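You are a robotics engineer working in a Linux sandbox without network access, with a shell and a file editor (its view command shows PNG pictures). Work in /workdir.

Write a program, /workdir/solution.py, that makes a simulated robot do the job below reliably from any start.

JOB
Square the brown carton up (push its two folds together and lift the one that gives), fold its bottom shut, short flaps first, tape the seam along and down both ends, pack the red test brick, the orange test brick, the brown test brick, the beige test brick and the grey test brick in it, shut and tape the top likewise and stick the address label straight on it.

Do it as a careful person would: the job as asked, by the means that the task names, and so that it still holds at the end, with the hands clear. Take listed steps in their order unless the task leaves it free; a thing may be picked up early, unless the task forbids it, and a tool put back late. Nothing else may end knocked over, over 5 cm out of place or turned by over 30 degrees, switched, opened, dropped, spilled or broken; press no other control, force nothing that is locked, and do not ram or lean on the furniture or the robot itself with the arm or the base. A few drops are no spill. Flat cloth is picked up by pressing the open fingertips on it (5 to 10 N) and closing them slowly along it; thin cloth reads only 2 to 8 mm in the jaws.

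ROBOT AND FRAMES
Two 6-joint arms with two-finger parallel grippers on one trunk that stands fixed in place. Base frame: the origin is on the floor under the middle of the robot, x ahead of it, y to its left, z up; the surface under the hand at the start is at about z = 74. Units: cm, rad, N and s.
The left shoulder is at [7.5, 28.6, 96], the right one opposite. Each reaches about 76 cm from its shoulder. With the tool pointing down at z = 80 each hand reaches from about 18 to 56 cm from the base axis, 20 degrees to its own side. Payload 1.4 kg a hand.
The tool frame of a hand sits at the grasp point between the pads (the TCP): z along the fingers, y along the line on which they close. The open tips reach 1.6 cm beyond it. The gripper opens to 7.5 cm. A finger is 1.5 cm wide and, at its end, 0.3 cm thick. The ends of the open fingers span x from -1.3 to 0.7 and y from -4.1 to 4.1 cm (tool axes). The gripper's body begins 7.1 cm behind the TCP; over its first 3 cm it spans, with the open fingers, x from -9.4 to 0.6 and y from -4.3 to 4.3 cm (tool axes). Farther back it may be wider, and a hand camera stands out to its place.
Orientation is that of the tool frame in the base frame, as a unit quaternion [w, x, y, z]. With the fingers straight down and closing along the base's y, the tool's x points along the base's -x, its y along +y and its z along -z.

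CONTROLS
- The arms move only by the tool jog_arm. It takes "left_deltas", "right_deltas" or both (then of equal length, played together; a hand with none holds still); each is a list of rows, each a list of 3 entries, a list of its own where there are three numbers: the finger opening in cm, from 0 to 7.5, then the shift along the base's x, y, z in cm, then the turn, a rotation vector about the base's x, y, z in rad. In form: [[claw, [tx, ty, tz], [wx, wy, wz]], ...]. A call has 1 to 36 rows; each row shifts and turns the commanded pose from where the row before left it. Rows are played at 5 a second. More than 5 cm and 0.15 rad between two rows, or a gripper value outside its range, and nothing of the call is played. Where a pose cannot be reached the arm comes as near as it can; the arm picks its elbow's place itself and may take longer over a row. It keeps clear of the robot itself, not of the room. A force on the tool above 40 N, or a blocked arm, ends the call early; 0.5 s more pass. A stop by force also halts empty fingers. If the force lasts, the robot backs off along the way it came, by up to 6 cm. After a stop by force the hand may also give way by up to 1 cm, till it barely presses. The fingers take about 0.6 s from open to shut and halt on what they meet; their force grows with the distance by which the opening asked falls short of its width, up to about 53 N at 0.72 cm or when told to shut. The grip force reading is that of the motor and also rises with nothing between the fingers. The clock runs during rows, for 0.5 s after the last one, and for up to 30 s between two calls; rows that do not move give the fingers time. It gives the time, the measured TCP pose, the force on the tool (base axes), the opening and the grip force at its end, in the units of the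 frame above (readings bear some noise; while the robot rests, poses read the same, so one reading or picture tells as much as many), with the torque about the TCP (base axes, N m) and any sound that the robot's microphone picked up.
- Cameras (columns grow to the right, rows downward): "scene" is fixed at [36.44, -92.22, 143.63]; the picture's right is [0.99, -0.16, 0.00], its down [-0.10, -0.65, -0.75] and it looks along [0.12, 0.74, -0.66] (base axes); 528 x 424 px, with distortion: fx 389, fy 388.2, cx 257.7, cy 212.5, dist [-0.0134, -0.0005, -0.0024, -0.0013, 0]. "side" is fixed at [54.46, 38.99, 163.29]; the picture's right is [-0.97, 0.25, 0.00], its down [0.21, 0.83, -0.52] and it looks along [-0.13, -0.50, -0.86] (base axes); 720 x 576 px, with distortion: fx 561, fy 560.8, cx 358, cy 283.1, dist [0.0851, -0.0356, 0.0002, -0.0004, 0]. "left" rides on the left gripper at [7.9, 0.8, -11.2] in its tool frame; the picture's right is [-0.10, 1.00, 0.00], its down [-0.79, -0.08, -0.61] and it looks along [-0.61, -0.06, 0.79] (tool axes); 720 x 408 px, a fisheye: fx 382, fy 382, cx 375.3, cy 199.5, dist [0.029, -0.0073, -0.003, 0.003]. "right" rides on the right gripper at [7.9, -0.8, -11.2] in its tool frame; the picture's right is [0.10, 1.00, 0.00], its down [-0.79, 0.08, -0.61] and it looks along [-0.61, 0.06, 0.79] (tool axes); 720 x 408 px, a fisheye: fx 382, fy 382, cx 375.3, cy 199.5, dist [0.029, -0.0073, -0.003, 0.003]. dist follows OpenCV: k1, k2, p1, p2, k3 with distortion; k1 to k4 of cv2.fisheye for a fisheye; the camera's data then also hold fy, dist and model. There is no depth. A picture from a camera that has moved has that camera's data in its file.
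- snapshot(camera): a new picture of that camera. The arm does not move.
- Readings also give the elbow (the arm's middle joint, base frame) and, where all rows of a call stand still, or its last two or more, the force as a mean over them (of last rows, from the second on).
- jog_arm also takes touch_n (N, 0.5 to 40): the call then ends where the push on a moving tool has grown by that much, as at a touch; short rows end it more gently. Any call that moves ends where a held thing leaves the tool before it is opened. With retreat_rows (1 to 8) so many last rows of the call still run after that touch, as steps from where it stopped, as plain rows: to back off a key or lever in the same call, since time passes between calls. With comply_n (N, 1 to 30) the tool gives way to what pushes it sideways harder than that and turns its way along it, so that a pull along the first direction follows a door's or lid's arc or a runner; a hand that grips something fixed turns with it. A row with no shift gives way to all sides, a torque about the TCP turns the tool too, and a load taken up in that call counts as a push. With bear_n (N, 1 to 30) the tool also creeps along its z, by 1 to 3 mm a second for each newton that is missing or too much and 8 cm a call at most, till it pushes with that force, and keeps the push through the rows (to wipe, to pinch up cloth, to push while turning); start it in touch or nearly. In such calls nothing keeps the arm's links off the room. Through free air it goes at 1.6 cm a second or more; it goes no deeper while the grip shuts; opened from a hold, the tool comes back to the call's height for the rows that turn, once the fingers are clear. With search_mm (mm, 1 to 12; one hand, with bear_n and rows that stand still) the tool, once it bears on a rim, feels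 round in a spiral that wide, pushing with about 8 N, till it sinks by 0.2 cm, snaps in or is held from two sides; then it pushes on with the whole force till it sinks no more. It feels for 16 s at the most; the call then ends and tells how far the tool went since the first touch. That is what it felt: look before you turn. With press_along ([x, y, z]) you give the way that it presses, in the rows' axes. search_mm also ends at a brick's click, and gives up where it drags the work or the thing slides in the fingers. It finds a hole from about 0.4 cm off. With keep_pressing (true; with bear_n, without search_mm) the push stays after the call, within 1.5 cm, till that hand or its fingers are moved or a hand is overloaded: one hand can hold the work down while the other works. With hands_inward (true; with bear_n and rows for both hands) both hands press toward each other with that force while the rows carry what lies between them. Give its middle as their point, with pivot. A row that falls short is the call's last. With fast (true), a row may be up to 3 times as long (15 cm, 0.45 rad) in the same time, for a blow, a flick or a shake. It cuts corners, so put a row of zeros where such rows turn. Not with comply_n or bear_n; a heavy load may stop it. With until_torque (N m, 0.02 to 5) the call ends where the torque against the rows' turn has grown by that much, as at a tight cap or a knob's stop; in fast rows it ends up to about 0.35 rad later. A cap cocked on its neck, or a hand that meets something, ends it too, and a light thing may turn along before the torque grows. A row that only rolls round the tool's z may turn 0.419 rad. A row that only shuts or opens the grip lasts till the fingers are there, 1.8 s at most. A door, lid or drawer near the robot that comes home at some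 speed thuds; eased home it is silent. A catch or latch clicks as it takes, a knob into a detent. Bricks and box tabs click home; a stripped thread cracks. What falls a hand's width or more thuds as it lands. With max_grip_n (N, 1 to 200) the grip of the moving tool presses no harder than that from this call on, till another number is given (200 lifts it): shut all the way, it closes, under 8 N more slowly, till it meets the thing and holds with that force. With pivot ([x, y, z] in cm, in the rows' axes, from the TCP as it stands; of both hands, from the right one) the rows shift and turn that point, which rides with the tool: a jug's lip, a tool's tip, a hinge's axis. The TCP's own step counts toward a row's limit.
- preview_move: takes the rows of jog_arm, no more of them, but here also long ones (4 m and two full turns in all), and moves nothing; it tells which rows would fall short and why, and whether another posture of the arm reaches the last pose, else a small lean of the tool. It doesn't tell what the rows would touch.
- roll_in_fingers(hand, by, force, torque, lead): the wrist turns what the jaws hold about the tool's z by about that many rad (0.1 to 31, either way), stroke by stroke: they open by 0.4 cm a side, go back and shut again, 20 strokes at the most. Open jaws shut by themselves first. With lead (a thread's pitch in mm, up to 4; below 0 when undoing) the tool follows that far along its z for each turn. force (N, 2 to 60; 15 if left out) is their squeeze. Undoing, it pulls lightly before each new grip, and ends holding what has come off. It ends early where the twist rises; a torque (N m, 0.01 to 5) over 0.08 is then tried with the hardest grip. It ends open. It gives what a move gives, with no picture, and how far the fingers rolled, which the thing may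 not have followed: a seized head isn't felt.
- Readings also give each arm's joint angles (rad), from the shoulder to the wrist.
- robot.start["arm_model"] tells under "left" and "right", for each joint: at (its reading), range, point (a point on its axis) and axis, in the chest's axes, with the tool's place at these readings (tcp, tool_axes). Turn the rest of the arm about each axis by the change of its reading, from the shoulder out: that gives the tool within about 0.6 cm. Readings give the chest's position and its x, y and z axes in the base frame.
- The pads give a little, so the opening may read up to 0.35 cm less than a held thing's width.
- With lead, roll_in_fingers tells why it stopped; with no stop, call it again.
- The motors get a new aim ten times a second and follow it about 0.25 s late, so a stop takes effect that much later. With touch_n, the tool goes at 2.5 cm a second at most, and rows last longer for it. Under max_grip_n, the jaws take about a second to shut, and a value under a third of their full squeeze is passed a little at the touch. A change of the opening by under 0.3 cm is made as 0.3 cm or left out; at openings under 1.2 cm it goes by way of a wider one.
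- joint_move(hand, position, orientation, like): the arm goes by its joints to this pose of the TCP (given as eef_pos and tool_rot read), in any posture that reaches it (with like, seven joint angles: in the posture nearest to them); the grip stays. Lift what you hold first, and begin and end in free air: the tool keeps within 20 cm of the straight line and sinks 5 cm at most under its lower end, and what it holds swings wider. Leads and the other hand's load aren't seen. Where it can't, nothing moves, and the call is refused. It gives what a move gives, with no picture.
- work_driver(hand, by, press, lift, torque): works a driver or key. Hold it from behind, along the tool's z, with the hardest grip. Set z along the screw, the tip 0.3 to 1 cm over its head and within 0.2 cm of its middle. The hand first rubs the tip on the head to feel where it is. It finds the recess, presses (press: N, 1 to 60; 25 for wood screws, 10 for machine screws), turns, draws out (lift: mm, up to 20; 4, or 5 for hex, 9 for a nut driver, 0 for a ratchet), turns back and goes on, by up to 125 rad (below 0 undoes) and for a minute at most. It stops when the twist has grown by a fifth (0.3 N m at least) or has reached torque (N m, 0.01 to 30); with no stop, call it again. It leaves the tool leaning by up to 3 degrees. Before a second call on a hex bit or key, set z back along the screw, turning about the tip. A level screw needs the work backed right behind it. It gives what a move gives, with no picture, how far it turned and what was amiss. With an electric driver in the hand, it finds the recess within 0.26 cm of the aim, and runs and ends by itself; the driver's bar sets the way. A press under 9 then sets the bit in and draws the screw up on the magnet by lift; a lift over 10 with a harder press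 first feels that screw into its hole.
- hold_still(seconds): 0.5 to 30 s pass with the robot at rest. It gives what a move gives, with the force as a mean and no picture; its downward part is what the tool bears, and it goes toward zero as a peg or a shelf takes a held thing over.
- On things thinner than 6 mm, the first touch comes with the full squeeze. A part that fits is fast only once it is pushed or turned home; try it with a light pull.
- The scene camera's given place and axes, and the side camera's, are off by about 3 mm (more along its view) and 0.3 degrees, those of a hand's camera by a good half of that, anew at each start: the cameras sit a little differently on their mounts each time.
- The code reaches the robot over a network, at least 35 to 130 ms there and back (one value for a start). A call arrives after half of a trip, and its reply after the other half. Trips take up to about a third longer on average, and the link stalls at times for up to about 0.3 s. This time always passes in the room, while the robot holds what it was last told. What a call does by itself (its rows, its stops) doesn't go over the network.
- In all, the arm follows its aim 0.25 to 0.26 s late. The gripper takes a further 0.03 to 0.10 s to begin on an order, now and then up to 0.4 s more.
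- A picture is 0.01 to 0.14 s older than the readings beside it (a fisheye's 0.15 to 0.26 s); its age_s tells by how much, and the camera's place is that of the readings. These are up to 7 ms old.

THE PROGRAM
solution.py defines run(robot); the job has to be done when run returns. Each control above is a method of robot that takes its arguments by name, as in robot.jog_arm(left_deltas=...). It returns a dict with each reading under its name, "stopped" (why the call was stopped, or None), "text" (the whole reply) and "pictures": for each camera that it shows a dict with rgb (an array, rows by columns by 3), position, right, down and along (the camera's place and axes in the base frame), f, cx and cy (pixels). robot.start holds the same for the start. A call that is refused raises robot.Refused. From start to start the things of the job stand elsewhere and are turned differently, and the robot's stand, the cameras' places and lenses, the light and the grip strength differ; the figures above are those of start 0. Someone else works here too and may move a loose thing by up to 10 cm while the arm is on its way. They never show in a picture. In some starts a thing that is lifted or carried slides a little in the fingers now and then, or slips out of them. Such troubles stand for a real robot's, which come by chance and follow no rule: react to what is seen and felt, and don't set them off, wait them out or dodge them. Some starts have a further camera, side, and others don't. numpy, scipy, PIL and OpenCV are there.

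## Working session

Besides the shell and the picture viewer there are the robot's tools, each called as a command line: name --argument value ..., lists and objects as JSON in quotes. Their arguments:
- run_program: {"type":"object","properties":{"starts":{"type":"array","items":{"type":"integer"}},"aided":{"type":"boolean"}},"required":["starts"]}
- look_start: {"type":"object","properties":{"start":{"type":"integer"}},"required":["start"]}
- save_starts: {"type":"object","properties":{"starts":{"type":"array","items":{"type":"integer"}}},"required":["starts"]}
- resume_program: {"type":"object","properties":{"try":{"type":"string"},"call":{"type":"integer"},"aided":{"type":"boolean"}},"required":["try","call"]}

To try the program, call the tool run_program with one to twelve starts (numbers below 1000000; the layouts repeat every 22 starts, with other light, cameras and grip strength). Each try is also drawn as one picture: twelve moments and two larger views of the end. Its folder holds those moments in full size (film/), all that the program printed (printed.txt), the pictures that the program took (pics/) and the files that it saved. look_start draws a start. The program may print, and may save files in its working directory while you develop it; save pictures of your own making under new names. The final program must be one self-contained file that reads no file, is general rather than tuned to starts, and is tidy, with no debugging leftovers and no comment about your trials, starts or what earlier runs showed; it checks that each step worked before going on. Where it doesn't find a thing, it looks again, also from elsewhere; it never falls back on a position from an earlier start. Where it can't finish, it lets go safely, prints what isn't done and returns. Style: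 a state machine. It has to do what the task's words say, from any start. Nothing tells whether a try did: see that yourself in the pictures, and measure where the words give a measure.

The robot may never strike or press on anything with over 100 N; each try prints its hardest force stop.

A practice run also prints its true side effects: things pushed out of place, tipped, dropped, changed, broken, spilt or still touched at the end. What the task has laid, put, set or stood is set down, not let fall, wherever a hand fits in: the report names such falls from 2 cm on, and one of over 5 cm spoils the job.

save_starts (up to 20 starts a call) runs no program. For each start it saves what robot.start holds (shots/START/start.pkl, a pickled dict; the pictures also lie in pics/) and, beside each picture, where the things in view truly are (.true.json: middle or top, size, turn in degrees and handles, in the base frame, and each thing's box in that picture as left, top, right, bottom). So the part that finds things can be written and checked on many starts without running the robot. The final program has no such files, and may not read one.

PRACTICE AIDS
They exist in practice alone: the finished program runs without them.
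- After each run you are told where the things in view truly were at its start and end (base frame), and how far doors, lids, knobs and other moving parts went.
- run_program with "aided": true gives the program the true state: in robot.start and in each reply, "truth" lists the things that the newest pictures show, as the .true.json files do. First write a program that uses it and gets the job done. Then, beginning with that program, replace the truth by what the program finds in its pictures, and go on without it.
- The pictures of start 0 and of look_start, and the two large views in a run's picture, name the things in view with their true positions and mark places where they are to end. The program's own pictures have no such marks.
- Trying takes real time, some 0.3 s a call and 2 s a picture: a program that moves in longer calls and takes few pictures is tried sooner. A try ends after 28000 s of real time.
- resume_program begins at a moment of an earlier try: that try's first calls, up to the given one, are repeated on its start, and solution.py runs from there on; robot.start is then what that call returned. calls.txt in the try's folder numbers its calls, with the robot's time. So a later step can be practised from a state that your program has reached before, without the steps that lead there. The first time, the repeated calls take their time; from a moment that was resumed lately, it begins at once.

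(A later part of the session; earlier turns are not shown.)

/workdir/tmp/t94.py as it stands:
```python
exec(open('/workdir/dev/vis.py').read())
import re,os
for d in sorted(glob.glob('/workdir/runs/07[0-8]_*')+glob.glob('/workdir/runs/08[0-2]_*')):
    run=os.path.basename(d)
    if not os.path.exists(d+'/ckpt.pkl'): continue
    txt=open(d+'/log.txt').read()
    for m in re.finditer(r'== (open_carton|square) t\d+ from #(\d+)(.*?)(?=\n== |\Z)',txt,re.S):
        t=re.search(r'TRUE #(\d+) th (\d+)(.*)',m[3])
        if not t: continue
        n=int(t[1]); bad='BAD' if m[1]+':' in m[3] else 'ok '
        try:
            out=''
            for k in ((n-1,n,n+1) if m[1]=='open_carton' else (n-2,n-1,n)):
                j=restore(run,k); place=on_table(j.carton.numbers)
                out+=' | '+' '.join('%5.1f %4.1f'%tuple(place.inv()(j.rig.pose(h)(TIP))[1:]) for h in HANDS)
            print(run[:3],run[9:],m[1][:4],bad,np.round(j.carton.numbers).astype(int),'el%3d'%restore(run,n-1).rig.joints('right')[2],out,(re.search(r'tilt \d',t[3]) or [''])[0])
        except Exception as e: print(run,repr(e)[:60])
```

run_program --starts '[302,264,280,266]' --aided true

```text
start 302: the program ran to its end; ended at 213 s after 95 calls; force stops 0; side effects: none; picture: runs/083_start302/film.png
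truly, at the start (base frame, cm): brown carton middle [45.1, -23.4, 74.2], turned -77.0 degrees; test brick middle [37.1, 27.7, 75.6], turned -15.0 degrees; brown carton inside top [40.7, -24.4, 82.8], turned -77.0 degrees; test brick middle [40.3, 5.7, 75.6], turned -17.0 degrees; test brick middle [28.6, -3.7, 75.6], turned 31.0 degrees; test brick middle [34.7, 14.3, 75.6], turned -9.0 degrees; test brick middle [47.9, 17.0, 75.6], turned -171.0 degrees; address label middle [54.4, 1.0, 81.5], turned -111.0 degrees; brown carton left bottom flap middle [35.5, -22.0, 74.9], turned to 0.0 degrees (shut 90.0, open 0.0); brown carton front bottom flap middle [36.0, -25.5, 74.2], turned to 0.0 degrees (shut 90.0, open 0.0); brown carton left wall middle [44.3, -19.9, 74.9], turned to 2.0 degrees (shut 90.0, open 0.0); brown carton left top flap middle [53.0, -17.9, 74.9], turned to 0.0 degrees (shut 90.0, open 0.0); brown carton front top flap middle [54.2, -21.2, 74.2], turned to 0.0 degrees (shut 90.0, open 0.0); brown carton back bottom flap middle [39.9, -42.1, 75.2], turned to 0.0 degrees (shut 90.0, open 0.0); brown carton back wall middle [49.0, -39.9, 75.2], turned to 178.0 degrees (shut 90.0, open 0.0); label feeder middle [56.8, 0.0, 77.7], turned -111.0 degrees
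truly, at the end (base frame, cm): brown carton middle [35.9, -26.5, 87.6], turned -59.0 degrees; test brick middle [37.1, 27.7, 75.6], turned -15.0 degrees; brown carton inside top [43.3, -22.0, 92.1], turned -59.0 degrees; test brick middle [40.3, 5.7, 75.6], turned -17.0 degrees; test brick middle [28.6, -3.7, 75.6], turned 31.0 degrees; test brick middle [34.7, 14.3, 75.6], turned -9.0 degrees; test brick middle [47.9, 17.0, 75.6], turned -171.0 degrees; address label middle [54.4, 1.0, 81.5], turned -111.0 degrees; brown carton left bottom flap middle [37.7, -13.1, 96.6], turned to 0.1 degrees (shut 90.0, open 0.0); brown carton front bottom flap middle [36.0, -26.5, 97.0], turned to 1.0 degrees (shut 90.0, open 0.0); brown carton left wall middle [37.7, -13.1, 87.6], turned to 78.3 degrees (shut 90.0, open 0.0); brown carton right bottom flap middle [50.4, -34.0, 96.6], turned to -0.9 degrees (shut 90.0, open 0.0); brown carton right wall middle [50.4, -34.0, 87.6], turned to 78.3 degrees (shut 90.0, open 0.0); brown carton back bottom flap middle [52.1, -20.6, 97.0], turned to 1.7 degrees (shut 90.0, open 0.0); brown carton left top flap middle [37.7, -13.1, 78.7], turned to 0.1 degrees (shut 90.0, open 0.0); label feeder middle [56.8, 0.0, 77.7], turned -111.0 degrees
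truly, parts that move: brown carton left bottom flap turns from 90 (shut) to 0 (open) degrees: 0 at the start, 0 to 0.1 on the way, 0.1 at the end; brown carton front bottom flap turns from 90 (shut) to 0 (open) degrees: 0 at the start, 0 to 1.2 on the way, 1 at the end; brown carton left wall turns from 90 (shut) to 0 (open) degrees: 2 at the start, 2 to 108.2 on the way, 78.3 at the end; brown carton left top flap turns from 90 (shut) to 0 (open) degrees: 0 at the start, 0 to 0.1 on the way, 0.1 at the end; brown carton front top flap turns from 90 (shut) to 0 (open) degrees: 0 at the start, 0 to 1.7 on the way, 1.7 at the end; brown carton back bottom flap turns from 90 (shut) to 0 (open) degrees: 0 at the start, -19.4 to 15.7 on the way, 1.7 at the end; brown carton back wall turns from 90 (shut) to 0 (open) degrees: 178 at the start, 45 to 178 on the way, 101.7 at the end; brown carton right bottom flap turns from 90 (shut) to 0 (open) degrees: -0 at the start, -0.9 to -0 on the way, -0.9 at the end

start 264: the program ran to its end; ended at 217 s after 91 calls; force stops 0; side effects: none; picture: runs/083_start264/film.png
truly, at the start (base frame, cm): brown carton middle [46.6, -28.2, 74.2], turned -61.0 degrees; test brick middle [32.8, -7.7, 75.6], turned -122.0 degrees; brown carton inside top [42.7, -30.3, 82.8], turned -61.0 degrees; test brick middle [44.5, -3.2, 75.6], turned -171.0 degrees; test brick middle [46.0, 20.8, 75.6], turned 151.0 degrees; test brick middle [36.4, 11.6, 75.6], turned -100.0 degrees; test brick middle [45.9, 7.2, 75.6], turned -55.0 degrees; address label middle [58.7, -6.2, 81.5], turned -91.0 degrees; brown carton left bottom flap middle [37.0, -29.4, 74.9], turned to 0.0 degrees (shut 90.0, open 0.0); brown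 carton front bottom flap middle [38.3, -32.7, 74.2], turned to 0.0 degrees (shut 90.0, open 0.0); brown carton left wall middle [44.9, -25.1, 74.9], turned to 2.0 degrees (shut 90.0, open 0.0); brown carton left top flap middle [52.8, -20.8, 74.9], turned to 0.0 degrees (shut 90.0, open 0.0); brown carton front top flap middle [54.8, -23.7, 74.2], turned to 0.0 degrees (shut 90.0, open 0.0); brown carton back bottom flap middle [46.5, -47.6, 75.2], turned to 0.0 degrees (shut 90.0, open 0.0); brown carton back wall middle [54.7, -43.1, 75.2], turned to 178.0 degrees (shut 90.0, open 0.0); brown carton right bottom flap middle [48.5, -50.5, 74.5], turned to -0.0 degrees (shut 90.0, open 0.0)
truly, at the end (base frame, cm): brown carton middle [36.8, -28.4, 87.6], turned -59.0 degrees; test brick middle [32.8, -7.7, 75.6], turned -122.0 degrees; brown carton inside top [44.2, -23.9, 92.1], turned -59.0 degrees; test brick middle [44.5, -3.2, 75.6], turned -171.0 degrees; test brick middle [46.0, 20.8, 75.6], turned 151.0 degrees; test brick middle [36.4, 11.6, 75.6], turned -100.0 degrees; test brick middle [45.9, 7.2, 75.6], turned -55.0 degrees; address label middle [58.7, -6.2, 81.5], turned -91.0 degrees; brown carton left bottom flap middle [38.1, -13.8, 96.6], turned to 0.0 degrees (shut 90.0, open 0.0); brown carton front bottom flap middle [36.8, -28.4, 97.0], turned to 0.4 degrees (shut 90.0, open 0.0); brown carton left wall middle [38.1, -13.8, 87.6], turned to 87.6 degrees (shut 90.0, open 0.0); brown carton right bottom flap middle [50.6, -34.7, 96.6], turned to -0.0 degrees (shut 90.0, open 0.0); brown carton right wall middle [50.6, -34.7, 87.6], turned to 87.6 degrees (shut 90.0, open 0.0); brown carton back bottom flap middle [51.8, -20.2, 97.0], turned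 to 2.4 degrees (shut 90.0, open 0.0); brown carton left top flap middle [38.1, -13.8, 78.7], turned to 0.0 degrees (shut 90.0, open 0.0); brown carton front top flap middle [36.9, -28.3, 78.3], turned to 2.1 degrees (shut 90.0, open 0.0)
truly, parts that move: brown carton left bottom flap turns from 90 (shut) to 0 (open) degrees: 0 at the start, 0 to 0 on the way, 0 at the end; brown carton front bottom flap turns from 90 (shut) to 0 (open) degrees: 0 at the start, 0 to 0.5 on the way, 0.4 at the end; brown carton left wall turns from 90 (shut) to 0 (open) degrees: 2 at the start, 2 to 104.2 on the way, 87.6 at the end; brown carton left top flap turns from 90 (shut) to 0 (open) degrees: 0 at the start, 0 to 0 on the way, 0 at the end; brown carton front top flap turns from 90 (shut) to 0 (open) degrees: 0 at the start, 0 to 2.1 on the way, 2.1 at the end; brown carton back bottom flap turns from 90 (shut) to 0 (open) degrees: 0 at the start, -13.9 to 15.4 on the way, 2.4 at the end; brown carton back wall turns from 90 (shut) to 0 (open) degrees: 178 at the start, 45 to 178 on the way, 92.4 at the end; brown carton right bottom flap turns from 90 (shut) to 0 (open) degrees: -0 at the start, -0 to -0 on the way, -0 at the end

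start 280: the program ran to its end; ended at 210 s after 90 calls; force stops 0; side effects: none; picture: runs/083_start280/film.png
truly, at the start (base frame, cm): brown carton middle [45.1, -23.4, 74.2], turned -77.0 degrees; test brick middle [37.1, 27.7, 75.6], turned -15.0 degrees; brown carton inside top [40.7, -24.4, 82.8], turned -77.0 degrees; test brick middle [40.3, 5.7, 75.6], turned -17.0 degrees; test brick middle [28.6, -3.7, 75.6], turned 31.0 degrees; test brick middle [34.7, 14.3, 75.6], turned -9.0 degrees; test brick middle [47.9, 17.0, 75.6], turned -171.0 degrees; address label middle [54.4, 1.0, 81.5], turned -111.0 degrees; brown carton left bottom flap middle [35.5, -22.0, 74.9], turned to 0.0 degrees (shut 90.0, open 0.0); brown carton left wall middle [44.3, -19.9, 74.9], turned to 2.0 degrees (shut 90.0, open 0.0); brown carton front bottom flap middle [36.0, -25.5, 74.2], turned to 0.0 degrees (shut 90.0, open 0.0); brown carton left top flap middle [53.0, -17.9, 74.9], turned to 0.0 degrees (shut 90.0, open 0.0); brown carton front top flap middle [54.2, -21.2, 74.2], turned to 0.0 degrees (shut 90.0, open 0.0); label feeder middle [56.8, 0.0, 77.7], turned -111.0 degrees; brown carton back bottom flap middle [39.9, -42.1, 75.2], turned to 0.0 degrees (shut 90.0, open 0.0); brown carton back wall middle [49.0, -39.9, 75.2], turned to 178.0 degrees (shut 90.0, open 0.0)
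truly, at the end (base frame, cm): brown carton middle [36.2, -27.6, 87.6], turned -59.0 degrees; test brick middle [37.1, 27.7, 75.6], turned -15.0 degrees; brown carton inside top [43.7, -23.2, 92.1], turned -59.0 degrees; test brick middle [40.3, 5.7, 75.6], turned -17.0 degrees; test brick middle [28.6, -3.7, 75.6], turned 31.0 degrees; test brick middle [34.7, 14.3, 75.6], turned -9.0 degrees; test brick middle [47.9, 17.0, 75.6], turned -171.0 degrees; address label middle [54.4, 1.0, 81.5], turned -111.0 degrees; brown carton left bottom flap middle [38.2, -13.9, 96.6], turned to 0.0 degrees (shut 90.0, open 0.0); brown carton front bottom flap middle [36.3, -27.5, 97.0], turned to 1.0 degrees (shut 90.0, open 0.0); brown carton left wall middle [38.2, -13.9, 87.6], turned to 80.4 degrees (shut 90.0, open 0.0); brown carton right bottom flap middle [50.5, -35.0, 96.6], turned to -0.5 degrees (shut 90.0, open 0.0); brown carton right wall middle [50.5, -34.9, 87.6], turned to 80.4 degrees (shut 90.0, open 0.0); brown carton back bottom flap middle [52.3, -21.4, 97.0], turned to 1.7 degrees (shut 90.0, open 0.0); brown carton left top flap middle [38.2, -13.9, 78.7], turned to 0.0 degrees (shut 90.0, open 0.0); label feeder middle [56.8, 0.0, 77.7], turned -111.0 degrees
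truly, parts that move: brown carton left bottom flap turns from 90 (shut) to 0 (open) degrees: 0 at the start, 0 to 0 on the way, 0 at the end; brown carton left wall turns from 90 (shut) to 0 (open) degrees: 2 at the start, 2 to 135 on the way, 80.4 at the end; brown carton front bottom flap turns from 90 (shut) to 0 (open) degrees: 0 at the start, 0 to 1.4 on the way, 1 at the end; brown carton left top flap turns from 90 (shut) to 0 (open) degrees: 0 at the start, 0 to 0 on the way, 0 at the end; brown carton front top flap turns from 90 (shut) to 0 (open) degrees: 0 at the start, 0 to 1.5 on the way, 1.5 at the end; brown carton back bottom flap turns from 90 (shut) to 0 (open) degrees: 0 at the start, -20 to 15.6 on the way, 1.7 at the end; brown carton back wall turns from 90 (shut) to 0 (open) degrees: 178 at the start, 45 to 178 on the way, 99.6 at the end; brown carton right bottom flap turns from 90 (shut) to 0 (open) degrees: -0 at the start, -0.5 to -0 on the way, -0.5 at the end

start 266: the program ran to its end; ended at 207 s after 89 calls; force stops 0; side effects: none; picture: runs/083_start266/film.png
truly, at the start (base frame, cm): brown carton middle [39.5, -18.5, 74.2], turned -87.0 degrees; test brick middle [43.3, 2.9, 75.6], turned 3.0 degrees; brown carton inside top [35.0, -18.7, 82.8], turned -87.0 degrees; test brick middle [38.9, 29.4, 75.6], turned -157.0 degrees; test brick middle [34.8, 11.8, 75.6], turned 168.0 degrees; test brick middle [41.8, 20.4, 75.6], turned -12.0 degrees; test brick middle [48.8, 12.8, 75.6], turned -180.0 degrees; address label middle [60.8, 5.7, 81.5], turned -71.0 degrees; brown carton left bottom flap middle [30.3, -15.5, 74.9], turned to 0.0 degrees (shut 90.0, open 0.0); brown carton left wall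 middle [39.3, -15.0, 74.9], turned to 2.0 degrees (shut 90.0, open 0.0); brown carton front bottom flap middle [30.1, -19.0, 74.2], turned to 0.0 degrees (shut 90.0, open 0.0); brown carton left top flap middle [48.3, -14.4, 74.9], turned to 0.0 degrees (shut 90.0, open 0.0); brown carton front top flap middle [48.9, -17.9, 74.2], turned to 0.0 degrees (shut 90.0, open 0.0); brown carton back bottom flap middle [31.1, -36.0, 75.2], turned to 0.0 degrees (shut 90.0, open 0.0); brown carton back wall middle [40.5, -35.4, 75.2], turned to 178.0 degrees (shut 90.0, open 0.0); brown carton right bottom flap middle [31.7, -39.4, 74.5], turned to -0.0 degrees (shut 90.0, open 0.0)
truly, at the end (base frame, cm): brown carton middle [37.3, -27.6, 87.6], turned -58.0 degrees; test brick middle [43.3, 2.9, 75.6], turned 3.0 degrees; brown carton inside top [44.6, -22.9, 92.1], turned -58.0 degrees; test brick middle [38.9, 29.4, 75.6], turned -157.0 degrees; test brick middle [34.8, 11.8, 75.6], turned 168.0 degrees; test brick middle [41.8, 20.4, 75.6], turned -12.0 degrees; test brick middle [48.8, 12.8, 75.6], turned -180.0 degrees; address label middle [60.8, 5.7, 81.5], turned -71.0 degrees; brown carton left bottom flap middle [39.0, -14.3, 96.6], turned to 0.0 degrees (shut 90.0, open 0.0); brown carton front bottom flap middle [37.4, -27.5, 97.0], turned to 1.0 degrees (shut 90.0, open 0.0); brown carton left wall middle [39.0, -14.3, 87.6], turned to 77.1 degrees (shut 90.0, open 0.0); brown carton right bottom flap middle [52.0, -35.0, 96.6], turned to -1.3 degrees (shut 90.0, open 0.0); brown carton right wall middle [52.0, -34.9, 87.6], turned to 77.1 degrees (shut 90.0, open 0.0); brown carton back bottom flap middle [53.5, -21.8, 97.0], turned to 1.9 degrees (shut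 90.0, open 0.0); brown carton left top flap middle [39.0, -14.3, 78.7], turned to 0.0 degrees (shut 90.0, open 0.0); brown carton front top flap middle [37.4, -27.5, 78.3], turned to 1.5 degrees (shut 90.0, open 0.0)
truly, parts that move: brown carton left bottom flap turns from 90 (shut) to 0 (open) degrees: 0 at the start, 0 to 0 on the way, 0 at the end; brown carton left wall turns from 90 (shut) to 0 (open) degrees: 2 at the start, 2 to 102 on the way, 77.1 at the end; brown carton front bottom flap turns from 90 (shut) to 0 (open) degrees: 0 at the start, 0 to 1.2 on the way, 1 at the end; brown carton left top flap turns from 90 (shut) to 0 (open) degrees: 0 at the start, 0 to 0 on the way, 0 at the end; brown carton front top flap turns from 90 (shut) to 0 (open) degrees: 0 at the start, 0 to 1.5 on the way, 1.5 at the end; brown carton back bottom flap turns from 90 (shut) to 0 (open) degrees: 0 at the start, -17.8 to 15.8 on the way, 1.9 at the end; brown carton back wall turns from 90 (shut) to 0 (open) degrees: 178 at the start, 45 to 178 on the way, 102.9 at the end; brown carton right bottom flap turns from 90 (shut) to 0 (open) degrees: -0 at the start, -1.3 to -0 on the way, -1.3 at the end
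```

```bash
cd /workdir; for r in 302 264 280 266; do echo "--- $r"; grep -E "left set|closer|TRUE.* th |rest|: the|blocked|over" runs/083_start$r/log.txt | cut -c1-130; done; sed -i "s|glob.glob('/workdir/runs/07\[0-8\]_\*')+glob.glob('/workdir/runs/08\[0-2\]_\*')|glob.glob('/workdir/runs/083_*')|" tmp/t94.py; python3 tmp/t94.py; echo; sed -n '/== long_flaps/,/== shut_flaps/p' runs/082_start287/log.txt | head -60 | cut -c1-170; sed -n '/== short_flaps/,/== long_flaps/p' runs/082_start287/log.txt | head -12 | cut -c1-190
```

```text
--- 302
   TRUE #50 left set 13.3 1.0 carton [43.5, -30.7, 74.2] yaw -76.0 tilt 0
   TRUE #55 th 2 carton [43.5, -29.9, 74.2] yaw -76.0 tilt 0; pe gun [46.1, -71.7, 76.9] yaw 1.0 tilt 0
   TRUE #56 th 10 carton [43.6, -29.8, 74.9] yaw -76.0 tilt 3; pe gun [46.1, -71.7, 76.9] yaw 1.0 tilt 0
   TRUE #57 th 42 lw 40; carton [43.8, -29.9, 74.2] yaw -75.0 tilt 0
   TRUE #57 closer 3.7 lw 40; carton [43.8, -29.9, 74.2] yaw -75.0 tilt 0
   TRUE #58 th 77 lw 79; carton [43.9, -30.0, 74.3] yaw -75.0 tilt 0
   TRUE #59 th 35 lw 33; carton [43.7, -29.9, 74.2] yaw -76.0 tilt 0
   TRUE #68 left set 13.5 1.0 lw 18; carton [44.0, -31.5, 74.2] yaw -75.0 tilt 0
   TRUE #72 th 90 lw 101; carton [44.4, -32.2, 74.2] yaw -74.0 tilt 0
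   TRUE #75 over carton [43.2, -27.8, 74.2] yaw -78.0 tilt 0
   TRUE #78 rest [ 42.98 -29.14  11.91  85.08] lw 83; carton [43.5, -27.8, 74.2] yaw -77.0 tilt 0
--- 264
   TRUE #46 left set 13.1 1.4 carton [42.4, -29.4, 74.2] yaw -60.0 tilt 0
   TRUE #49 th 2 carton [42.3, -28.9, 74.2] yaw -60.0 tilt 0
   TRUE #50 th 10 carton [42.2, -28.8, 74.7] yaw -60.0 tilt 3
   TRUE #51 th 42 lw 39; carton [42.3, -28.9, 74.2] yaw -60.0 tilt 0
   TRUE #51 closer 3.5 lw 39; carton [42.3, -28.9, 74.2] yaw -60.0 tilt 0
   TRUE #52 th 77 lw 78; carton [42.5, -28.9, 74.3] yaw -59.0 tilt 0
   TRUE #53 th 35 lw 32; carton [42.4, -28.8, 74.2] yaw -59.0 tilt 0
   TRUE #61 left set 13.4 1.4 lw 18; carton [43.3, -30.4, 74.2] yaw -59.0 tilt 0
   TRUE #65 left set 14.1 1.4 lw 18; carton [43.3, -30.4, 74.2] yaw -59.0 tilt 0
   TRUE #69 th 90 lw 95; carton [43.1, -29.8, 74.2] yaw -60.0 tilt 0
   TRUE #72 over carton [41.0, -26.6, 74.2] yaw -64.0 tilt 0
   TRUE #75 rest [ 40.58 -27.41  25.85  83.01] lw 82
--- 280
   TRUE #46 left set 13.5 0.8 carton [40.9, -30.1, 74.2] yaw -72.0 tilt 0
   TRUE #50 th 2 carton [40.8, -29.3, 74.2] yaw -72.0 tilt 0; pe gun [45.1, -72.7, 76.9] yaw 1.0 tilt 0
   TRUE #51 th 10 carton [40.8, -28.8, 74.7] yaw -72.0 tilt 2; pe gun [45.1, -72.7, 76.9] yaw 1.0 tilt 0
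   TRUE #52 th 42 lw 38; carton [40.9, -28.8, 74.2] yaw -72.0 tilt 0
   TRUE #52 closer 3.8 lw 38; carton [40.9, -28.8, 74.2] yaw -72.0 tilt 0
   TRUE #53 th 77 lw 76; carton [41.1, -28.8, 74.3] yaw -71.0 tilt 0
   TRUE #54 th 35 lw 31; carton [40.9, -28.8, 74.2] yaw -72.0 tilt 0
   TRUE #64 left set 13.4 0.8 lw 18; carton [41.5, -30.4, 74.2] yaw -71.0 tilt 0
   TRUE #68 th 90 lw 99; carton [41.8, -30.6, 74.2] yaw -71.0 tilt 0
   TRUE #71 over lw 135; carton [40.7, -26.8, 74.2] yaw -75.0 tilt 0
   TRUE #74 rest [ 40.75 -26.76  14.9   82.95] lw 83; carton [41.1, -26.8, 74.2] yaw -75.0 tilt 0
--- 266
   TRUE #46 left set 13.7 0.2 carton [46.6, -27.1, 74.2] yaw -85.0 tilt 0
   TRUE #49 th 2 carton [46.6, -25.7, 74.2] yaw -85.0 tilt 0
   TRUE #50 th 10 carton [46.6, -25.4, 74.8] yaw -85.0 tilt 3
   TRUE #51 th 42 lw 40; carton [47.0, -25.3, 74.2] yaw -83.0 tilt 0
   TRUE #51 closer 4.1 lw 40; carton [47.0, -25.3, 74.2] yaw -83.0 tilt 0
   TRUE #52 th 77 lw 78; carton [47.0, -25.5, 74.3] yaw -83.0 tilt 0
   TRUE #53 th 35 lw 31; carton [46.8, -25.4, 74.2] yaw -84.0 tilt 0
   TRUE #62 left set 13.5 0.2 lw 19; carton [46.8, -26.6, 74.2] yaw -84.0 tilt 0
   TRUE #66 th 90 lw 96; carton [46.8, -26.1, 74.2] yaw -83.0 tilt 0
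   TRUE #69 over carton [47.6, -22.5, 74.2] yaw -85.0 tilt 0
   TRUE #72 rest [ 47.01 -22.43   5.16  81.2 ] lw 81; carton [47.6, -22.6, 74.2] yaw -85.0 tilt 0
083 264 open ok  [ 42 -31  29   3] el 46  |  13.2  1.4 -30.6  0.0 |  13.2  1.4 -28.1 -0.0 |  13.2  1.4 -27.9  1.9 tilt 0
083 264 squa ok  [ 42 -31  30  19] el 57  |  13.3  1.4 -26.7  5.6 |  13.2  1.4 -17.5 13.3 |  13.2  1.4  -7.2 16.4 tilt 0
083 266 open ok  [ 46 -27   5   2] el 88  |  13.3  0.1 -30.9  0.2 |  13.1  0.1 -28.0  0.1 |  13.0  0.2 -27.4  2.1 tilt 0
083 266 squa ok  [ 46 -26   6  19] el 91  |  13.3  0.2 -25.8  5.3 |  13.2  0.1 -16.5 13.8 |  13.2  0.1  -6.4 16.4 tilt 0
083 280 open ok  [ 40 -30  17   2] el 66  |  13.2  0.8 -30.6  0.1 |  13.3  0.7 -28.2  0.1 |  13.2  0.9 -27.6  1.8 tilt 0
083 280 squa ok  [ 41 -31  18  18] el 72  |  13.3  0.7 -26.0  5.7 |  13.3  0.8 -17.6 13.1 |  13.3  0.7  -6.4 16.5 tilt 0
083 302 open ok  [ 43 -32  14   3] el 61  |  13.3  1.0 -30.5  0.2 |  13.2  1.0 -28.2  0.2 |  13.1  1.0 -27.9  2.6 tilt 0
083 302 squa ok  [ 44 -33  15  19] el 66  |  13.3  0.9 -26.3  6.3 |  13.2  0.9 -17.7 13.6 |  13.3  0.9  -6.5 16.5 tilt 0

== long_flaps t308 from #137 real 518 cpu 39
   look [(141, 'scene'), (142, 'right'), (143, 'left')] (False,) True 264/333 [ 41.8 -27.4  21.6  88.6  -2.1  30.5  -0.2  94.1] moved [-0.1 -0.1  0. ]
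long_flaps: a short flap stands open
== short_flaps t316 from #143 real 533 cpu 41
   look [(147, 'scene'), (148, 'right'), (149, 'left')] (False,) True 217/237 [ 41.7 -27.5  22.6  87.   -1.7  40.4  -0.7  73.8] moved [-0.1 -0.1  0.9]
   TRUE #150 both 14.3 lbf 94; lw 88; rbf 94; carton [33.2, -31.7, 87.6] yaw -67.0 tilt 90
   TRUE #151 both 11.2 lbf 100; lw 88; rbf 94; carton [33.9, -33.1, 87.6] yaw -67.0 tilt 90
   TRUE #153 right over lbf 100; lw 88; rbf 150; carton [34.0, -33.2, 87.6] yaw -67.0 tilt 90
   TRUE #158 left over lbf 151; lw 88; carton [32.4, -30.7, 87.8] yaw -71.0 tilt 89
   look [(164, 'scene'), (165, 'left'), (166, 'right')] (False,) True 405/438 [ 41.5 -26.7  18.5  88.4  -2.2  95.3  -0.9  94.4] moved [-0.1  0.8 -4. ]
   TRUE #166 inspected lbf 94; lw 88; rbf 94; carton [32.8, -30.6, 87.6] yaw -70.0 tilt 90; pe gun [40.5, -63.6, 76.9] yaw 30.0 tilt 0
== long_flaps t384 from #166 real 626 cpu 45
   look [(169, 'scene'), (170, 'right'), (171, 'left')] (False,) True 280/354 [ 41.5 -26.8  18.3  88.5  -2.3  32.1  -0.1  93.8] moved [-0.  -0.2 -0.3]
long_flaps: a short flap stands open
== short_flaps t391 from #171 real 641 cpu 47
   look [(174, 'scene'), (175, 'right'), (176, 'left')] (False,) True 216/250 [ 41.4 -27.   19.2  86.8  -1.6  39.8  -0.5  75.8] moved [-0.1 -0.2  0.9]
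short_flaps: the carton has strayed from the work place
== shift_carton t404 from #176 real 660 cpu 48
   TRUE #181 squeezed 25.0 lbf 93; lw 88; rbf 94; carton [33.1, -31.1, 87.7] yaw -70.0 tilt 90
   look [(187, 'scene'), (188, 'left'), (189, 'right')] (False,) True 405/426 [ 44.5 -26.3  31.   88.6  -1.7  97.5  -1.9  94.3] moved [ 1.  -0.3 -2. ]
   TRUE #189 inspected lbf 93; lw 88; rbf 94; carton [36.4, -32.1, 87.6] yaw -58.0 tilt 90; pe gun [40.5, -63.6, 76.9] yaw 30.0 tilt 0
== short_flaps t440 from #189 real 718 cpu 53
   look [(193, 'scene'), (194, 'right'), (195, 'left')] (False,) True 221/239 [ 44.4 -26.7  31.7  86.8  -1.3  97.5  -2.3  92.1] moved [-0.1 -0.3  0.7]
   TRUE #196 both 14.1 lbf 93; lw 88; rbf 94; carton [36.4, -32.1, 87.6] yaw -58.0 tilt 90
   TRUE #197 both 11.5 lbf 100; lw 88; rbf 95; carton [37.1, -33.2, 87.6] yaw -58.0 tilt 90
   TRUE #199 right over lbf 100; lw 88; rbf 152; carton [37.2, -33.3, 87.6] yaw -57.0 tilt 90
   TRUE #204 left over lbf 152; lw 88; carton [36.1, -31.5, 87.6] yaw -59.0 tilt 90
   look [(210, 'scene'), (211, 'left'), (212, 'right')] (False,) True 395/426 [ 44.3 -26.   29.9  88.7  -1.   97.4  -1.5  94.7] moved [-0.1  0.6 -1.8]
   TRUE #212 inspected lbf 93; lw 88; rbf 94; carton [36.2, -31.5, 87.6] yaw -59.0 tilt 90; pe gun [40.5, -63.6, 76.9] yaw 30.0 tilt 0
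== long_flaps t508 from #212 real 815 cpu 56
   look [(215, 'scene'), (216, 'right'), (217, 'left')] (False,) True 257/301 [ 44.1 -26.2  29.4  89.1  -2.7  75.7  -0.1  94. ] moved [-0.2 -0.1 -0.5]
   TRUE #219 pinched 0.27 lbf 93; lw 88; rbf 94; carton [37.0, -31.1, 87.6] yaw -59.0 tilt 90
   TRUE #222 follow [ 43.5 -26.5  28.8] tip [-1.4 -3.4  4.1] fbf 54; lbf 93; lw 88; rbf 94; carton [37.0, -31.4, 87.6] yaw -58.0 tilt 90
   TRUE #223 follow [ 43.9 -26.3  29.3] tip [-2.6 -3.4  0.3] fbf 90; lbf 93; lw 88; rbf 94; carton [36.8, -31.5, 87.6] yaw -59.0 tilt 90
   TRUE #224 far 72 kbf 78; fbf 90; lbf 96; lw 88; rbf 94; carton [36.5, -31.7, 87.6] yaw -58.0 tilt 90
== shut_flaps t546 from #228 real 883 cpu 58
== long_flaps t1216 from #532 real 2000 cpu 93
   look [(537, 'scene'), (538, 'right'), (539, 'left')] (True,) True 257/287 [ 43.6 -24.8  29.7  93.5  -2.9  79.    1.9  73.3] moved [-0.2 -0.2 -0.8]
   TRUE #541 pinched 0.27 fbf 90; lbf 90; ltf 80; lw 88; rtf 80; carton [50.7, -21.1, 79.2] yaw -60.0 tilt 90
   TRUE #544 bridged kbf 90; fbf 90; lbf 90; ltf 108; lw 88; carton [50.7, -21.1, 79.2] yaw -60.0 tilt 90
   TRUE #546 started w0.27 0.6 kbf 90; fbf 90; ftf 32; lbf 90; ltf 108; lw 88; carton [50.7, -21.1, 79.2] yaw -60.0 tilt 90
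   TRUE #547 started w0.27 0.4 kbf 90; fbf 90; ftf 57; lbf 90; ltf 108; lw 88; carton [50.7, -21.1, 79.2] yaw -60.0 tilt 90
   TRUE #552 follow [ 43.2 -25.   29.2] tip [-1.9 -2.9  3.9] ktf 58; ftf 50; lbf 90; ltf 88; lw 89; rtf 88; carton [50.7, -21.1, 79.2] yaw -60.0 tilt 90
   TRUE #553 follow [ 43.5 -24.8  29.7] tip [-2.7 -3.   0.2] kbf 90; ktf 90; ftf 49; ltf 90; lw 89; rtf 90; carton [50.7, -21.1, 79.2] yaw -60.0 tilt 90
   TRUE #554 far 72 ktf 90; ftf 77; lbf 90; ltf 90; lw 89; rtf 90; carton [50.7, -21.1, 79.2] yaw -60.0 tilt 90
== shut_flaps t1282 from #558 real 2151 cpu 97
== short_flaps t237 from #106 real 408 cpu 35
   look [(111, 'scene'), (112, 'right'), (113, 'left')] (False,) True 220/268 [ 41.9 -27.9  27.4  84.6  -2.6  20.4  -1.9  22. ] moved [-1.6 -1.9 -5.6]
   look [(118, 'scene'), (119, 'right'), (120, 'left')] (False,) True 224/268 [ 41.9 -27.9  27.   84.9  -1.7  20.5  -0.4  23.6] moved [-0.   0.  -0.5]
   TRUE #121 both 15.5 lbf 52; lw 86; rbf 53; carton [33.9, -32.7, 87.6] yaw -63.0 tilt 90
   TRUE #122 both 12.2 lbf 88; lw 88; rbf 88; carton [34.2, -33.1, 87.6] yaw -64.0 tilt 90
   TRUE #124 right over lbf 88; lw 88; rbf 155; carton [34.2, -33.2, 87.6] yaw -64.0 tilt 90
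   TRUE #129 left over lbf 154; lw 88; carton [32.9, -32.0, 87.9] yaw -66.0 tilt 89
   look [(135, 'scene'), (136, 'left'), (137, 'right')] (False,) True 431/467 [ 41.9 -27.2  21.6  88.4  -1.4  97.4  -1.2  95.4] moved [ 0.   0.7 -5.4]
   TRUE #137 inspected lbf 93; lw 88; rbf 94; carton [33.2, -31.7, 87.6] yaw -67.0 tilt 90; pe gun [40.5, -63.6, 76.9] yaw 30.0 tilt 0
== long_flaps t308 from #137 real 518 cpu 39
== short_flaps t316 from #143 real 533 cpu 41
   look [(147, 'scene'), (148, 'right'), (149, 'left')] (False,) True 217/237 [ 41.7 -27.5  22.6  87.   -1.7  40.4  -0.7  73.8] moved [-0.1 -0.1  0.9]
```

```bash
cd /workdir && cat src/d_eyes.py
```

```text
class Fitted:
    """Counts the outline points that the latest fit had in view, and those that lay on an edge."""

    seen = matched = 0

    def sure(self, count, share=0.55):
        return self.matched >= count and self.matched >= share * self.seen


class Thing(Fitted):
    """Something in the pictures: shape(numbers) lists its prisms with their poses, and x, y and yaw come first."""

    def __init__(self, shape, numbers, spread=(), hinges=()):
        self.shape, self.numbers = shape, np.array(numbers, float)
        self.hinges = hinges  # which of the numbers are angles of folds, to be found anywhere between open and shut
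        self.spread = np.r_[np.tile((10, 10, 30), len(numbers) > len(spread)), spread]
        self.expected = self.numbers.copy()

    def parts(self):
        return self.shape(self.numbers)


class Shot(Fitted):
    """A picture in terms of brightness and colour ratios, with the camera that took it and what the arms hide."""

    def __init__(self, name, picture, rig):
        self.name, self.picture = name, picture
        self.given = Pose(picture["position"], np.column_stack([picture[k] for k in ("right", "down", "along")]))
        self.joints = {h: rig.joints(h) for h in HANDS}
        self.widths = {h: rig.width(h) for h in HANDS}
        self.wobble = np.zeros(6)
        logs = np.log(cv2.GaussianBlur(np.float32(picture["rgb"]), (0, 0), 0.7) + 8)
        self.features = np.dstack([logs.mean(2), logs[..., 0] - logs[..., 1], logs[..., 1] - logs[..., 2]])
        self.pose = self.free = None
        self.maps = {}

    def place(self, error, wobble):
        """Where the camera truly was, given its calibration and this picture's own small error."""
        pose = self.given
        if self.name in HANDS:
            arm, joints = Arm(self.name, error[6:]), self.joints[self.name]
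            pose = arm.chain(joints + arm.offsets)[0] * NOMINAL[self.name].chain(joints)[0].inv() * pose
        return pose * nudge(error[:6] + wobble)

    def project(self, points):
        local = (np.asarray(points, np.float32) - np.float32(self.pose.p)) @ np.float32(self.pose.R)
        x, y, z = np.moveaxis(local, -1, 0)
        lens = self.picture
        k = [float(v) for v in lens.get("dist", np.zeros(5))]
        if lens.get("model") == "fisheye":
            r = np.hypot(x, y) + 1e-9
            t = np.minimum(np.arctan2(r, z), 1.5)
            s = t * t
            gain = t * (1 + s * (k[0] + s * (k[1] + s * (k[2] + s * k[3])))) / r
            x, y = x * gain, y * gain
        else:
            z = np.maximum(z, 0.9 * np.hypot(x, y) + 1e-6)
            x, y = x / z, y / z
            s = x * x + y * y
            gain = 1 + s * (k[0] + s * (k[1] + s * k[4]))
            x, y = (x * gain + 2 * k[2] * x * y + k[3] * (s + 2 * x * x), y * gain + k[2] * (s + 2 * y * y) + 2 * k[3] * x * y)
        return np.float32(np.stack([lens["f"] * x + lens["cx"], lens.get("fy", lens["f"]) * y + lens["cy"]], -1) - 0.5)

    def scale(self, points):
        """Pixels per cm at these points."""
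        return self.picture["f"] / np.linalg.norm(np.asarray(points) - self.pose.p, axis=-1)

    @staticmethod
    def sample(image, pixels):
        """The image at a grid of pixels; zero outside it."""
        return cv2.remap(image, np.float32(pixels), None, cv2.INTER_LINEAR)

    def mask_arms(self):
        free = np.ones(self.features.shape[:2], np.float32)
        for hand, arm in ARMS.items():
            balls = arm_balls(hand, arm.chain(self.joints[hand] + arm.offsets)[0], self.widths[hand])
            own = hand == self.name
            balls = balls[self.pose.inv()(balls[:, :3])[:, 2] > (2 if own else 0)]
            radii = (balls[:, 3] + (0.35 if own else 1.0)) * self.scale(balls[:, :3])
            for (u, v), radius in zip(self.project(balls[:, :3]), radii):
                cv2.circle(free, (int(u), int(v)), int(radius), 0, -1)
        free[:2], free[-2:], free[:, :2], free[:, -2:] = 0, 0, 0, 0
        self.free = free

    def table_colour(self):
        spots = self.project(np.dstack([*np.mgrid[34:70:1.5, -70:40:1.5], np.full((24, 74), TABLE)]))
        values = self.sample(self.features, spots)[self.sample(self.free, spots) > 0.99]
        warmth = values[:, 1] + values[:, 2]
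        return np.median(values[warmth < np.quantile(warmth, 0.35)], 0)

    def like(self, colour):
        if colour not in self.maps:
            self.maps[colour] = np.float32(likeness(self.features, colour))
        return self.maps[colour]

    def outline(self, parts, others=()):
        """For each prism, the points in view at which its colour ends: its index, points in its frame, ways out."""
        eye = self.pose.p
        found = [prism.contour(pose.inv()(eye)) for pose, prism in parts]
        owner = np.concatenate([np.full(len(points), i) for i, (points, _) in enumerate(found)])
        local = np.vstack([points for points, _ in found])
        points = np.vstack([pose(points) for (pose, _), (points, _) in zip(parts, found)])
        out = np.vstack([out @ pose.R.T for (pose, _), (_, out) in zip(parts, found)])
        colours = np.array([prism.colour for _, prism in parts])[owner]
        near = 1 - 0.4 / np.linalg.norm(points - eye, axis=1)
        keep = np.ones(len(points), bool)
        for i, (pose, prism) in enumerate([*parts, *others]):
            back = pose.inv()
            beside = prism.hit(back(eye), back(points + 0.25 * out))
            keep &= np.where((colours == prism.colour) & (i < len(parts)), np.isinf(beside), beside > near) | (owner == i)
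            keep &= (prism.hit(back(eye), back(points)) > near) | (owner == i) | (colours == "hole")
        return owner[keep], local[keep], points[keep], out[keep]

    def edges(self, parts, others, reach):
        """Looks across the outline, within reach cm, for the step from each prism's colour to another.

        Gives the points (prism's index, own frame), the normals in the picture, the offsets found and their weights."""
        owner, local, points, out = self.outline(parts, others)
        pixels = self.project(points)
        normals = self.project(points + 0.2 * out) - pixels
        normals /= np.maximum(np.linalg.norm(normals, axis=1), 1e-6)[:, None]
        keep = self.sample(self.free, pixels[None])[0] > 0.99 if len(pixels) else np.zeros(0, bool)
        owner, local, points, pixels, normals = (a[keep] for a in (owner, local, points, pixels, normals))
        if not len(owner):
            return None
        span = np.maximum(reach * self.scale(points), 2.0)
        steps = np.arange(-math.ceil(span.max()) - 3, math.ceil(span.max()) + 3.1, 0.5)
        lines = pixels[:, None] + steps[:, None] * normals[:, None]
        profile, free = self.sample(self.features, lines), self.sample(self.free, lines) > 0.99
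        like = np.zeros(free.shape)
        for i in np.unique(owner):
            like[owner == i] = likeness(profile[owner == i], parts[i][1].colour)
        change = np.linalg.norm((profile[:, 7:-3] - profile[:, 3:-7]) * (0.5, 1, 1), axis=2)
        inside, outside = np.maximum(like[:, :-10], like[:, 2:-8]), like[:, 10:]
        quality = np.sqrt(np.minimum(change, 1) * inside * (1 - 0.85 * outside)) * free[:, :-10] * free[:, 10:]
        peaks = change >= np.maximum(np.roll(change, 1, 1), np.roll(change, -1, 1))
        best = (quality * peaks * np.exp(-0.5 * (steps[5:-5] / span[:, None]) ** 2))[:, 1:-1].argmax(1) + 1
        rows = np.arange(len(best))
        before, at, after = (change[rows, best + k] for k in (-1, 0, 1))
        offsets = steps[5:-5][best] + np.clip(0.25 * (before - after) / (before - 2 * at + after - 1e-6), -0.5, 0.5)
        return owner, local, normals, offsets, np.clip((quality[rows, best] - 0.12) / 0.15, 0, 1)

    def probes(self, parts, depth, others=()):
        """Pairs of points just within and just outside the outline, by colour."""
        owner, _, points, out = self.outline(parts, others)
        colours = np.array([prism.colour for _, prism in parts])[owner]
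        depths = np.where(colours == "hole", 0.6, depth)[:, None]
        return {c: ((points - depths * out)[colours == c], (points + depths * out)[colours == c]) for c in set(colours)}

    def agreement(self, probes, shifts):
        """How well the probes match the picture, for each of many shifts of them."""
        total = np.zeros(len(shifts))
        for colour, pair in probes.items():
            inner, outer = (self.project(np.float32(p[::2]) + np.float32(shifts)[:, None]) for p in pair)
            free = self.sample(self.free, inner) * self.sample(self.free, outer)
            total += (free * (self.sample(self.like(colour), inner) - self.sample(self.like(colour), outer) - 0.2)).sum(1)
        return total


class Eyes:
    """Takes pictures, finds things in them, and calibrates the cameras and the arms' joints against each other."""

    FIXED = vec(0.25, 0.25, 0.4, 0.25, 0.25, 0.25)  # how far off a camera may sit, in cm and degrees
    RIDING = np.r_[0.15, 0.15, 0.2, 0.15, 0.15, 0.15, 0.6, 0.6, 0.6, 4, 2.5, 2.5, 0.6, 0.6, 0.6]  # then the arm's own errors
    WOBBLE = vec(0.15, 0.15, 0.15, 0.25, 0.25, 0.25)

    def __init__(self, robot, rig):
        self.robot, self.rig = robot, rig
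        self.errors = {"scene": np.zeros(6), **{hand: np.zeros(15) for hand in HANDS}}
        self.tints = {}

    def shoot(self, *names):
        return [self.develop(name, self.robot.snapshot(camera=name)["pictures"][name]) for name in names]

    def develop(self, name, picture):
        shot = Shot(name, picture, self.rig)
        shot.pose = shot.place(self.errors[name], shot.wobble)
        shot.mask_arms()
        if name not in self.tints:
            self.tints[name] = shot.table_colour()
        shot.features -= self.tints[name]
        return shot

    def search(self, thing, shots, reach, spin, step=1.0, others=()):
        """Moves a thing to where its outline matches best on a grid of places and turns. Gives the score."""
        along = np.arange(-reach, reach + 1e-6, step)
        shifts = np.array([(x, y, 0) for x in along for y in along])
        size = np.ptp(np.vstack([pose(prism.corners) for pose, prism in thing.parts()]), axis=0).max()
        best = (-np.inf,)
        for yaw in np.linspace(-spin, spin, 2 * math.ceil(math.radians(spin) * size / 2 / step / 1.3) + 1):
            numbers = thing.numbers.copy()
            numbers[2] += yaw
            parts = thing.shape(numbers)
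            scores = sum(shot.agreement(shot.probes(parts, 0.3 + step / 2, others), shifts) for shot in shots)
            numbers[:2] += shifts[scores.argmax(), :2]
            if scores.max() > best[0]:
                best = (scores.max(), numbers)
        thing.numbers = best[1]
        return best[0]

    def unfold(self, thing, shots, others=()):
        """Turns each of a thing's folds to the angle at which its outline matches best."""
        shifts = np.array([(x, y, 0) for x in (-0.7, 0, 0.7) for y in (-0.7, 0, 0.7)])

        def score(index, angle):
            parts = thing.shape(np.where(np.arange(len(thing.numbers)) == index, angle, thing.numbers))
            total = sum(shot.agreement(shot.probes(parts, 0.8, others), shifts) for shot in shots).max()
            return total - min(abs(angle - thing.expected[index]) / 5, 4)

        for index in thing.hinges:
            thing.numbers[index] = thing.expected[index] = max((thing.numbers[index], *range(2, 99, 6)), key=partial(score, index))

    def fit(self, things, shots, reaches=(1.2, 0.8, 0.5, 0.3, 0.3), calibrate=(), loose=1.0, others=(), moving=True):
        """Adjusts things, each picture's own error and the cameras named till the outlines lie on the edges seen."""
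        blocks = [(t.numbers, t.expected, t.spread if moving else t.spread * 1e-4) for t in things]
        blocks += [(s.wobble, 0, self.WOBBLE * (loose if s.name in HANDS else 0.3)) for s in shots]
        blocks += [(self.errors[name], 0, self.RIDING if name in HANDS else self.FIXED) for name in calibrate]
        ends = np.cumsum([len(block[0]) for block in blocks])
        slots = [slice(end - len(block[0]), end) for end, block in zip(ends, blocks)]
        for reach in reaches:
            shapes = [[t.shape(t.numbers + d) for d in 0.05 * np.eye(len(t.numbers) + 1, len(t.numbers), -1)] for t in things]
            rows, offsets, weights, sigmas, whose = [], [], [], [], []
            for j, shot in enumerate(shots):
                error = self.errors[shot.name]
                shot.pose = shot.place(error, shot.wobble)
                cameras = [(slots[len(things) + j], [shot.pose * nudge(d) for d in 0.05 * np.eye(6)])]
                if shot.name in calibrate:
                    cameras += [(slots[len(things) + len(shots) + calibrate.index(shot.name)],
                                 [shot.place(error + d, shot.wobble) for d in 0.05 * np.eye(len(error))])]
                for i, variants in enumerate(shapes):
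                    rest = [part for k, v in enumerate(shapes) if k != i for part in v[0]]
                    found = shot.edges(variants[0], [*rest, *others], reach)
                    if found is None:
                        continue
                    owner, local, normals, offset, weight = found
                    points, *moved = (np.einsum("nij,nj->ni", np.array([pose.R for pose, _ in parts])[owner], local)
                                      + np.array([pose.p for pose, _ in parts])[owner] for parts in variants)
                    pixels = shot.project(points)
                    slope = np.stack([((shot.project(points + 0.1 * d) - pixels) * normals).sum(1) / 0.1 for d in np.eye(3)], 1)
                    row = np.zeros((len(points), ends[-1]))
                    for slot, places in [(slots[i], moved)] + [(s, [(shot.pose * p.inv())(points) for p in poses]) for s, poses in cameras]:
                        row[:, slot] = np.stack([((place - points) * slope).sum(1) / 0.05 for place in places], 1)
                    rows.append(row)
                    offsets.append(offset)
                    weights.append(weight)
                    sigmas.append(np.hypot(0.6, 0.1 * shot.scale(points)))
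                    whose.append(np.full((len(points), 2), (i, j)))
            for item in (*things, *shots):
                item.seen = item.matched = 0
            if not rows:
                return
            rows, (offsets, weights, sigmas, whose) = np.vstack(rows), map(np.concatenate, (offsets, weights, sigmas, whose))
            prior = 1 / np.concatenate([block[2] for block in blocks]) ** 2
            pull = np.concatenate([block[1] - block[0] for block in blocks])
            step = np.zeros(ends[-1])
            for slack in (1 + 3 * reach, 1 + 2 * reach, 1 + reach, 1.3):
                w = weights / sigmas ** 2 / (1 + ((offsets - rows @ step) / sigmas / slack) ** 2) ** 2
                step = np.linalg.solve(rows.T @ (rows * w[:, None]) + np.diag(prior), rows.T @ (w * offsets) + prior * pull)
            for (values, _, _), slot in zip(blocks, slots):
                values += step[slot]
            good = (weights > 0.3) & (np.abs(offsets - rows @ step) < 2.2 * sigmas)
            for column, items in zip(whose.T, (things, shots)):
                for i, item in enumerate(items):
                    item.seen, item.matched = int((column == i).sum()), int(good[column == i].sum())
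        for shot in shots:
            shot.pose = shot.place(self.errors[shot.name], shot.wobble)

    def spots(self, colour, shots, region, height, size, count):
        """The likeliest places of a patch of colour, about size cm wide, at a height over a region of the table."""
        grid = np.mgrid[region[0]:region[1]:0.5, region[2]:region[3]:0.5]
        points = np.dstack([*grid, np.full(grid.shape[1:], height)])
        free = [shot.sample(shot.free, shot.project(points)) for shot in shots]
        votes = sum(f * shot.sample(shot.like(colour), shot.project(points)) for f, shot in zip(free, shots)) / (sum(free) + 0.3)
        votes = cv2.GaussianBlur(votes, (0, 0), size * 0.7) - 0.6 * cv2.GaussianBlur(votes, (0, 0), size * 2.5)
        peaks = np.argwhere((votes == cv2.dilate(votes, np.ones((7, 7)))) & (votes > 0.06))
        return [points[i, j, :2] for i, j in sorted(peaks, key=lambda p: -votes[p[0], p[1]])[:count]]

    def best(self, candidates, shots, reach, spin, step=1.0, others=(), unfold=True):
        """Of several guesses at a thing, the one that the pictures bear out best, fitted to them."""
        if not candidates:
            return None
        thing = max(candidates, key=lambda t: self.search(t, shots, reach, spin, step, others))
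        if thing.hinges and unfold:
            self.unfold(thing, shots, others)
            self.search(thing, shots, 1.5, 3, 0.75, others)
        thing.expected[:3] = thing.numbers[:3]
        self.fit([thing], shots, others=others)
        return thing

    def refind(self, thing, shots, count, others=(), wide=12, unfold=True):
        """Fits a thing to new pictures, near where it was or else farther off. Tells whether it was found."""
        before, fits = thing.numbers.copy(), []
        for reach, spin, step in ((1.5, 6, 0.75), (wide, 5 * wide, 1.0)):
            thing.numbers, thing.expected = before.copy(), before.copy()
            self.best([thing], shots, reach, spin, step, others, unfold)
            if thing.sure(count, 0.75):
                return True
            if thing.sure(count):
                fits.append((thing.matched, thing.numbers))
        thing.numbers = max(fits, key=lambda fit: fit[0])[1] if fits else before
        return bool(fits)

    def align(self, shot, things):
        """Finds where a hand's camera, not yet calibrated, stood towards things whose places are known."""
        parts = [part for thing in things for part in thing.parts()]
        along = np.arange(-6, 6.1, 0.75)
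        shifts = np.array([(x, y, 0) for x in along for y in along])
        start, best = shot.place(self.errors[shot.name], np.zeros(6)), (-np.inf,)
        centre = np.r_[(start.p + start.R[:, 2] * 25)[:2], TABLE]
        for angle, rise in itertools.product((-5, 0, 5), (-2, 0, 2)):
            shot.pose = start.turned(turn(Z, angle), centre).shifted(rise * Z)
            scores = shot.agreement(shot.probes(parts, 0.8), shifts)
            if scores.max() > best[0]:
                best = (scores.max(), shot.pose.shifted(-shifts[scores.argmax()]))
        change = start.inv() * best[1]
        shot.wobble = np.r_[change.p, np.degrees(rotvec(change.R))]
        self.fit(things, [shot], (2.0, 1.5, 1.2, 0.8), loose=25, moving=False)

    def calibrate(self, things, shots):
        """Works out the errors of the cameras and arms from pictures of things that the fixed cameras have found."""
        for shot in shots:
            if shot.name in HANDS:
                self.align(shot, things)
        self.fit(things, shots, (1.0, 0.6, 0.4), loose=25)
        good = [shot for shot in shots if shot.name not in HANDS or shot.sure(60, 0.6)]
        self.fit(things, good, (0.5, 0.5), calibrate=tuple(self.errors))
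        for shot in shots:
            shot.wobble[:] = 0
        self.fit(things, shots, (1.0, 0.6, 0.4, 0.3), calibrate=tuple(self.errors))
        for hand in HANDS:
            self.rig.calibrate(hand, self.errors[hand][6:])
        for shot in shots:
            shot.mask_arms()
        return all(sum(shot.name == hand and shot.sure(60, 0.65) for shot in shots) >= 3 for hand in HANDS)
```

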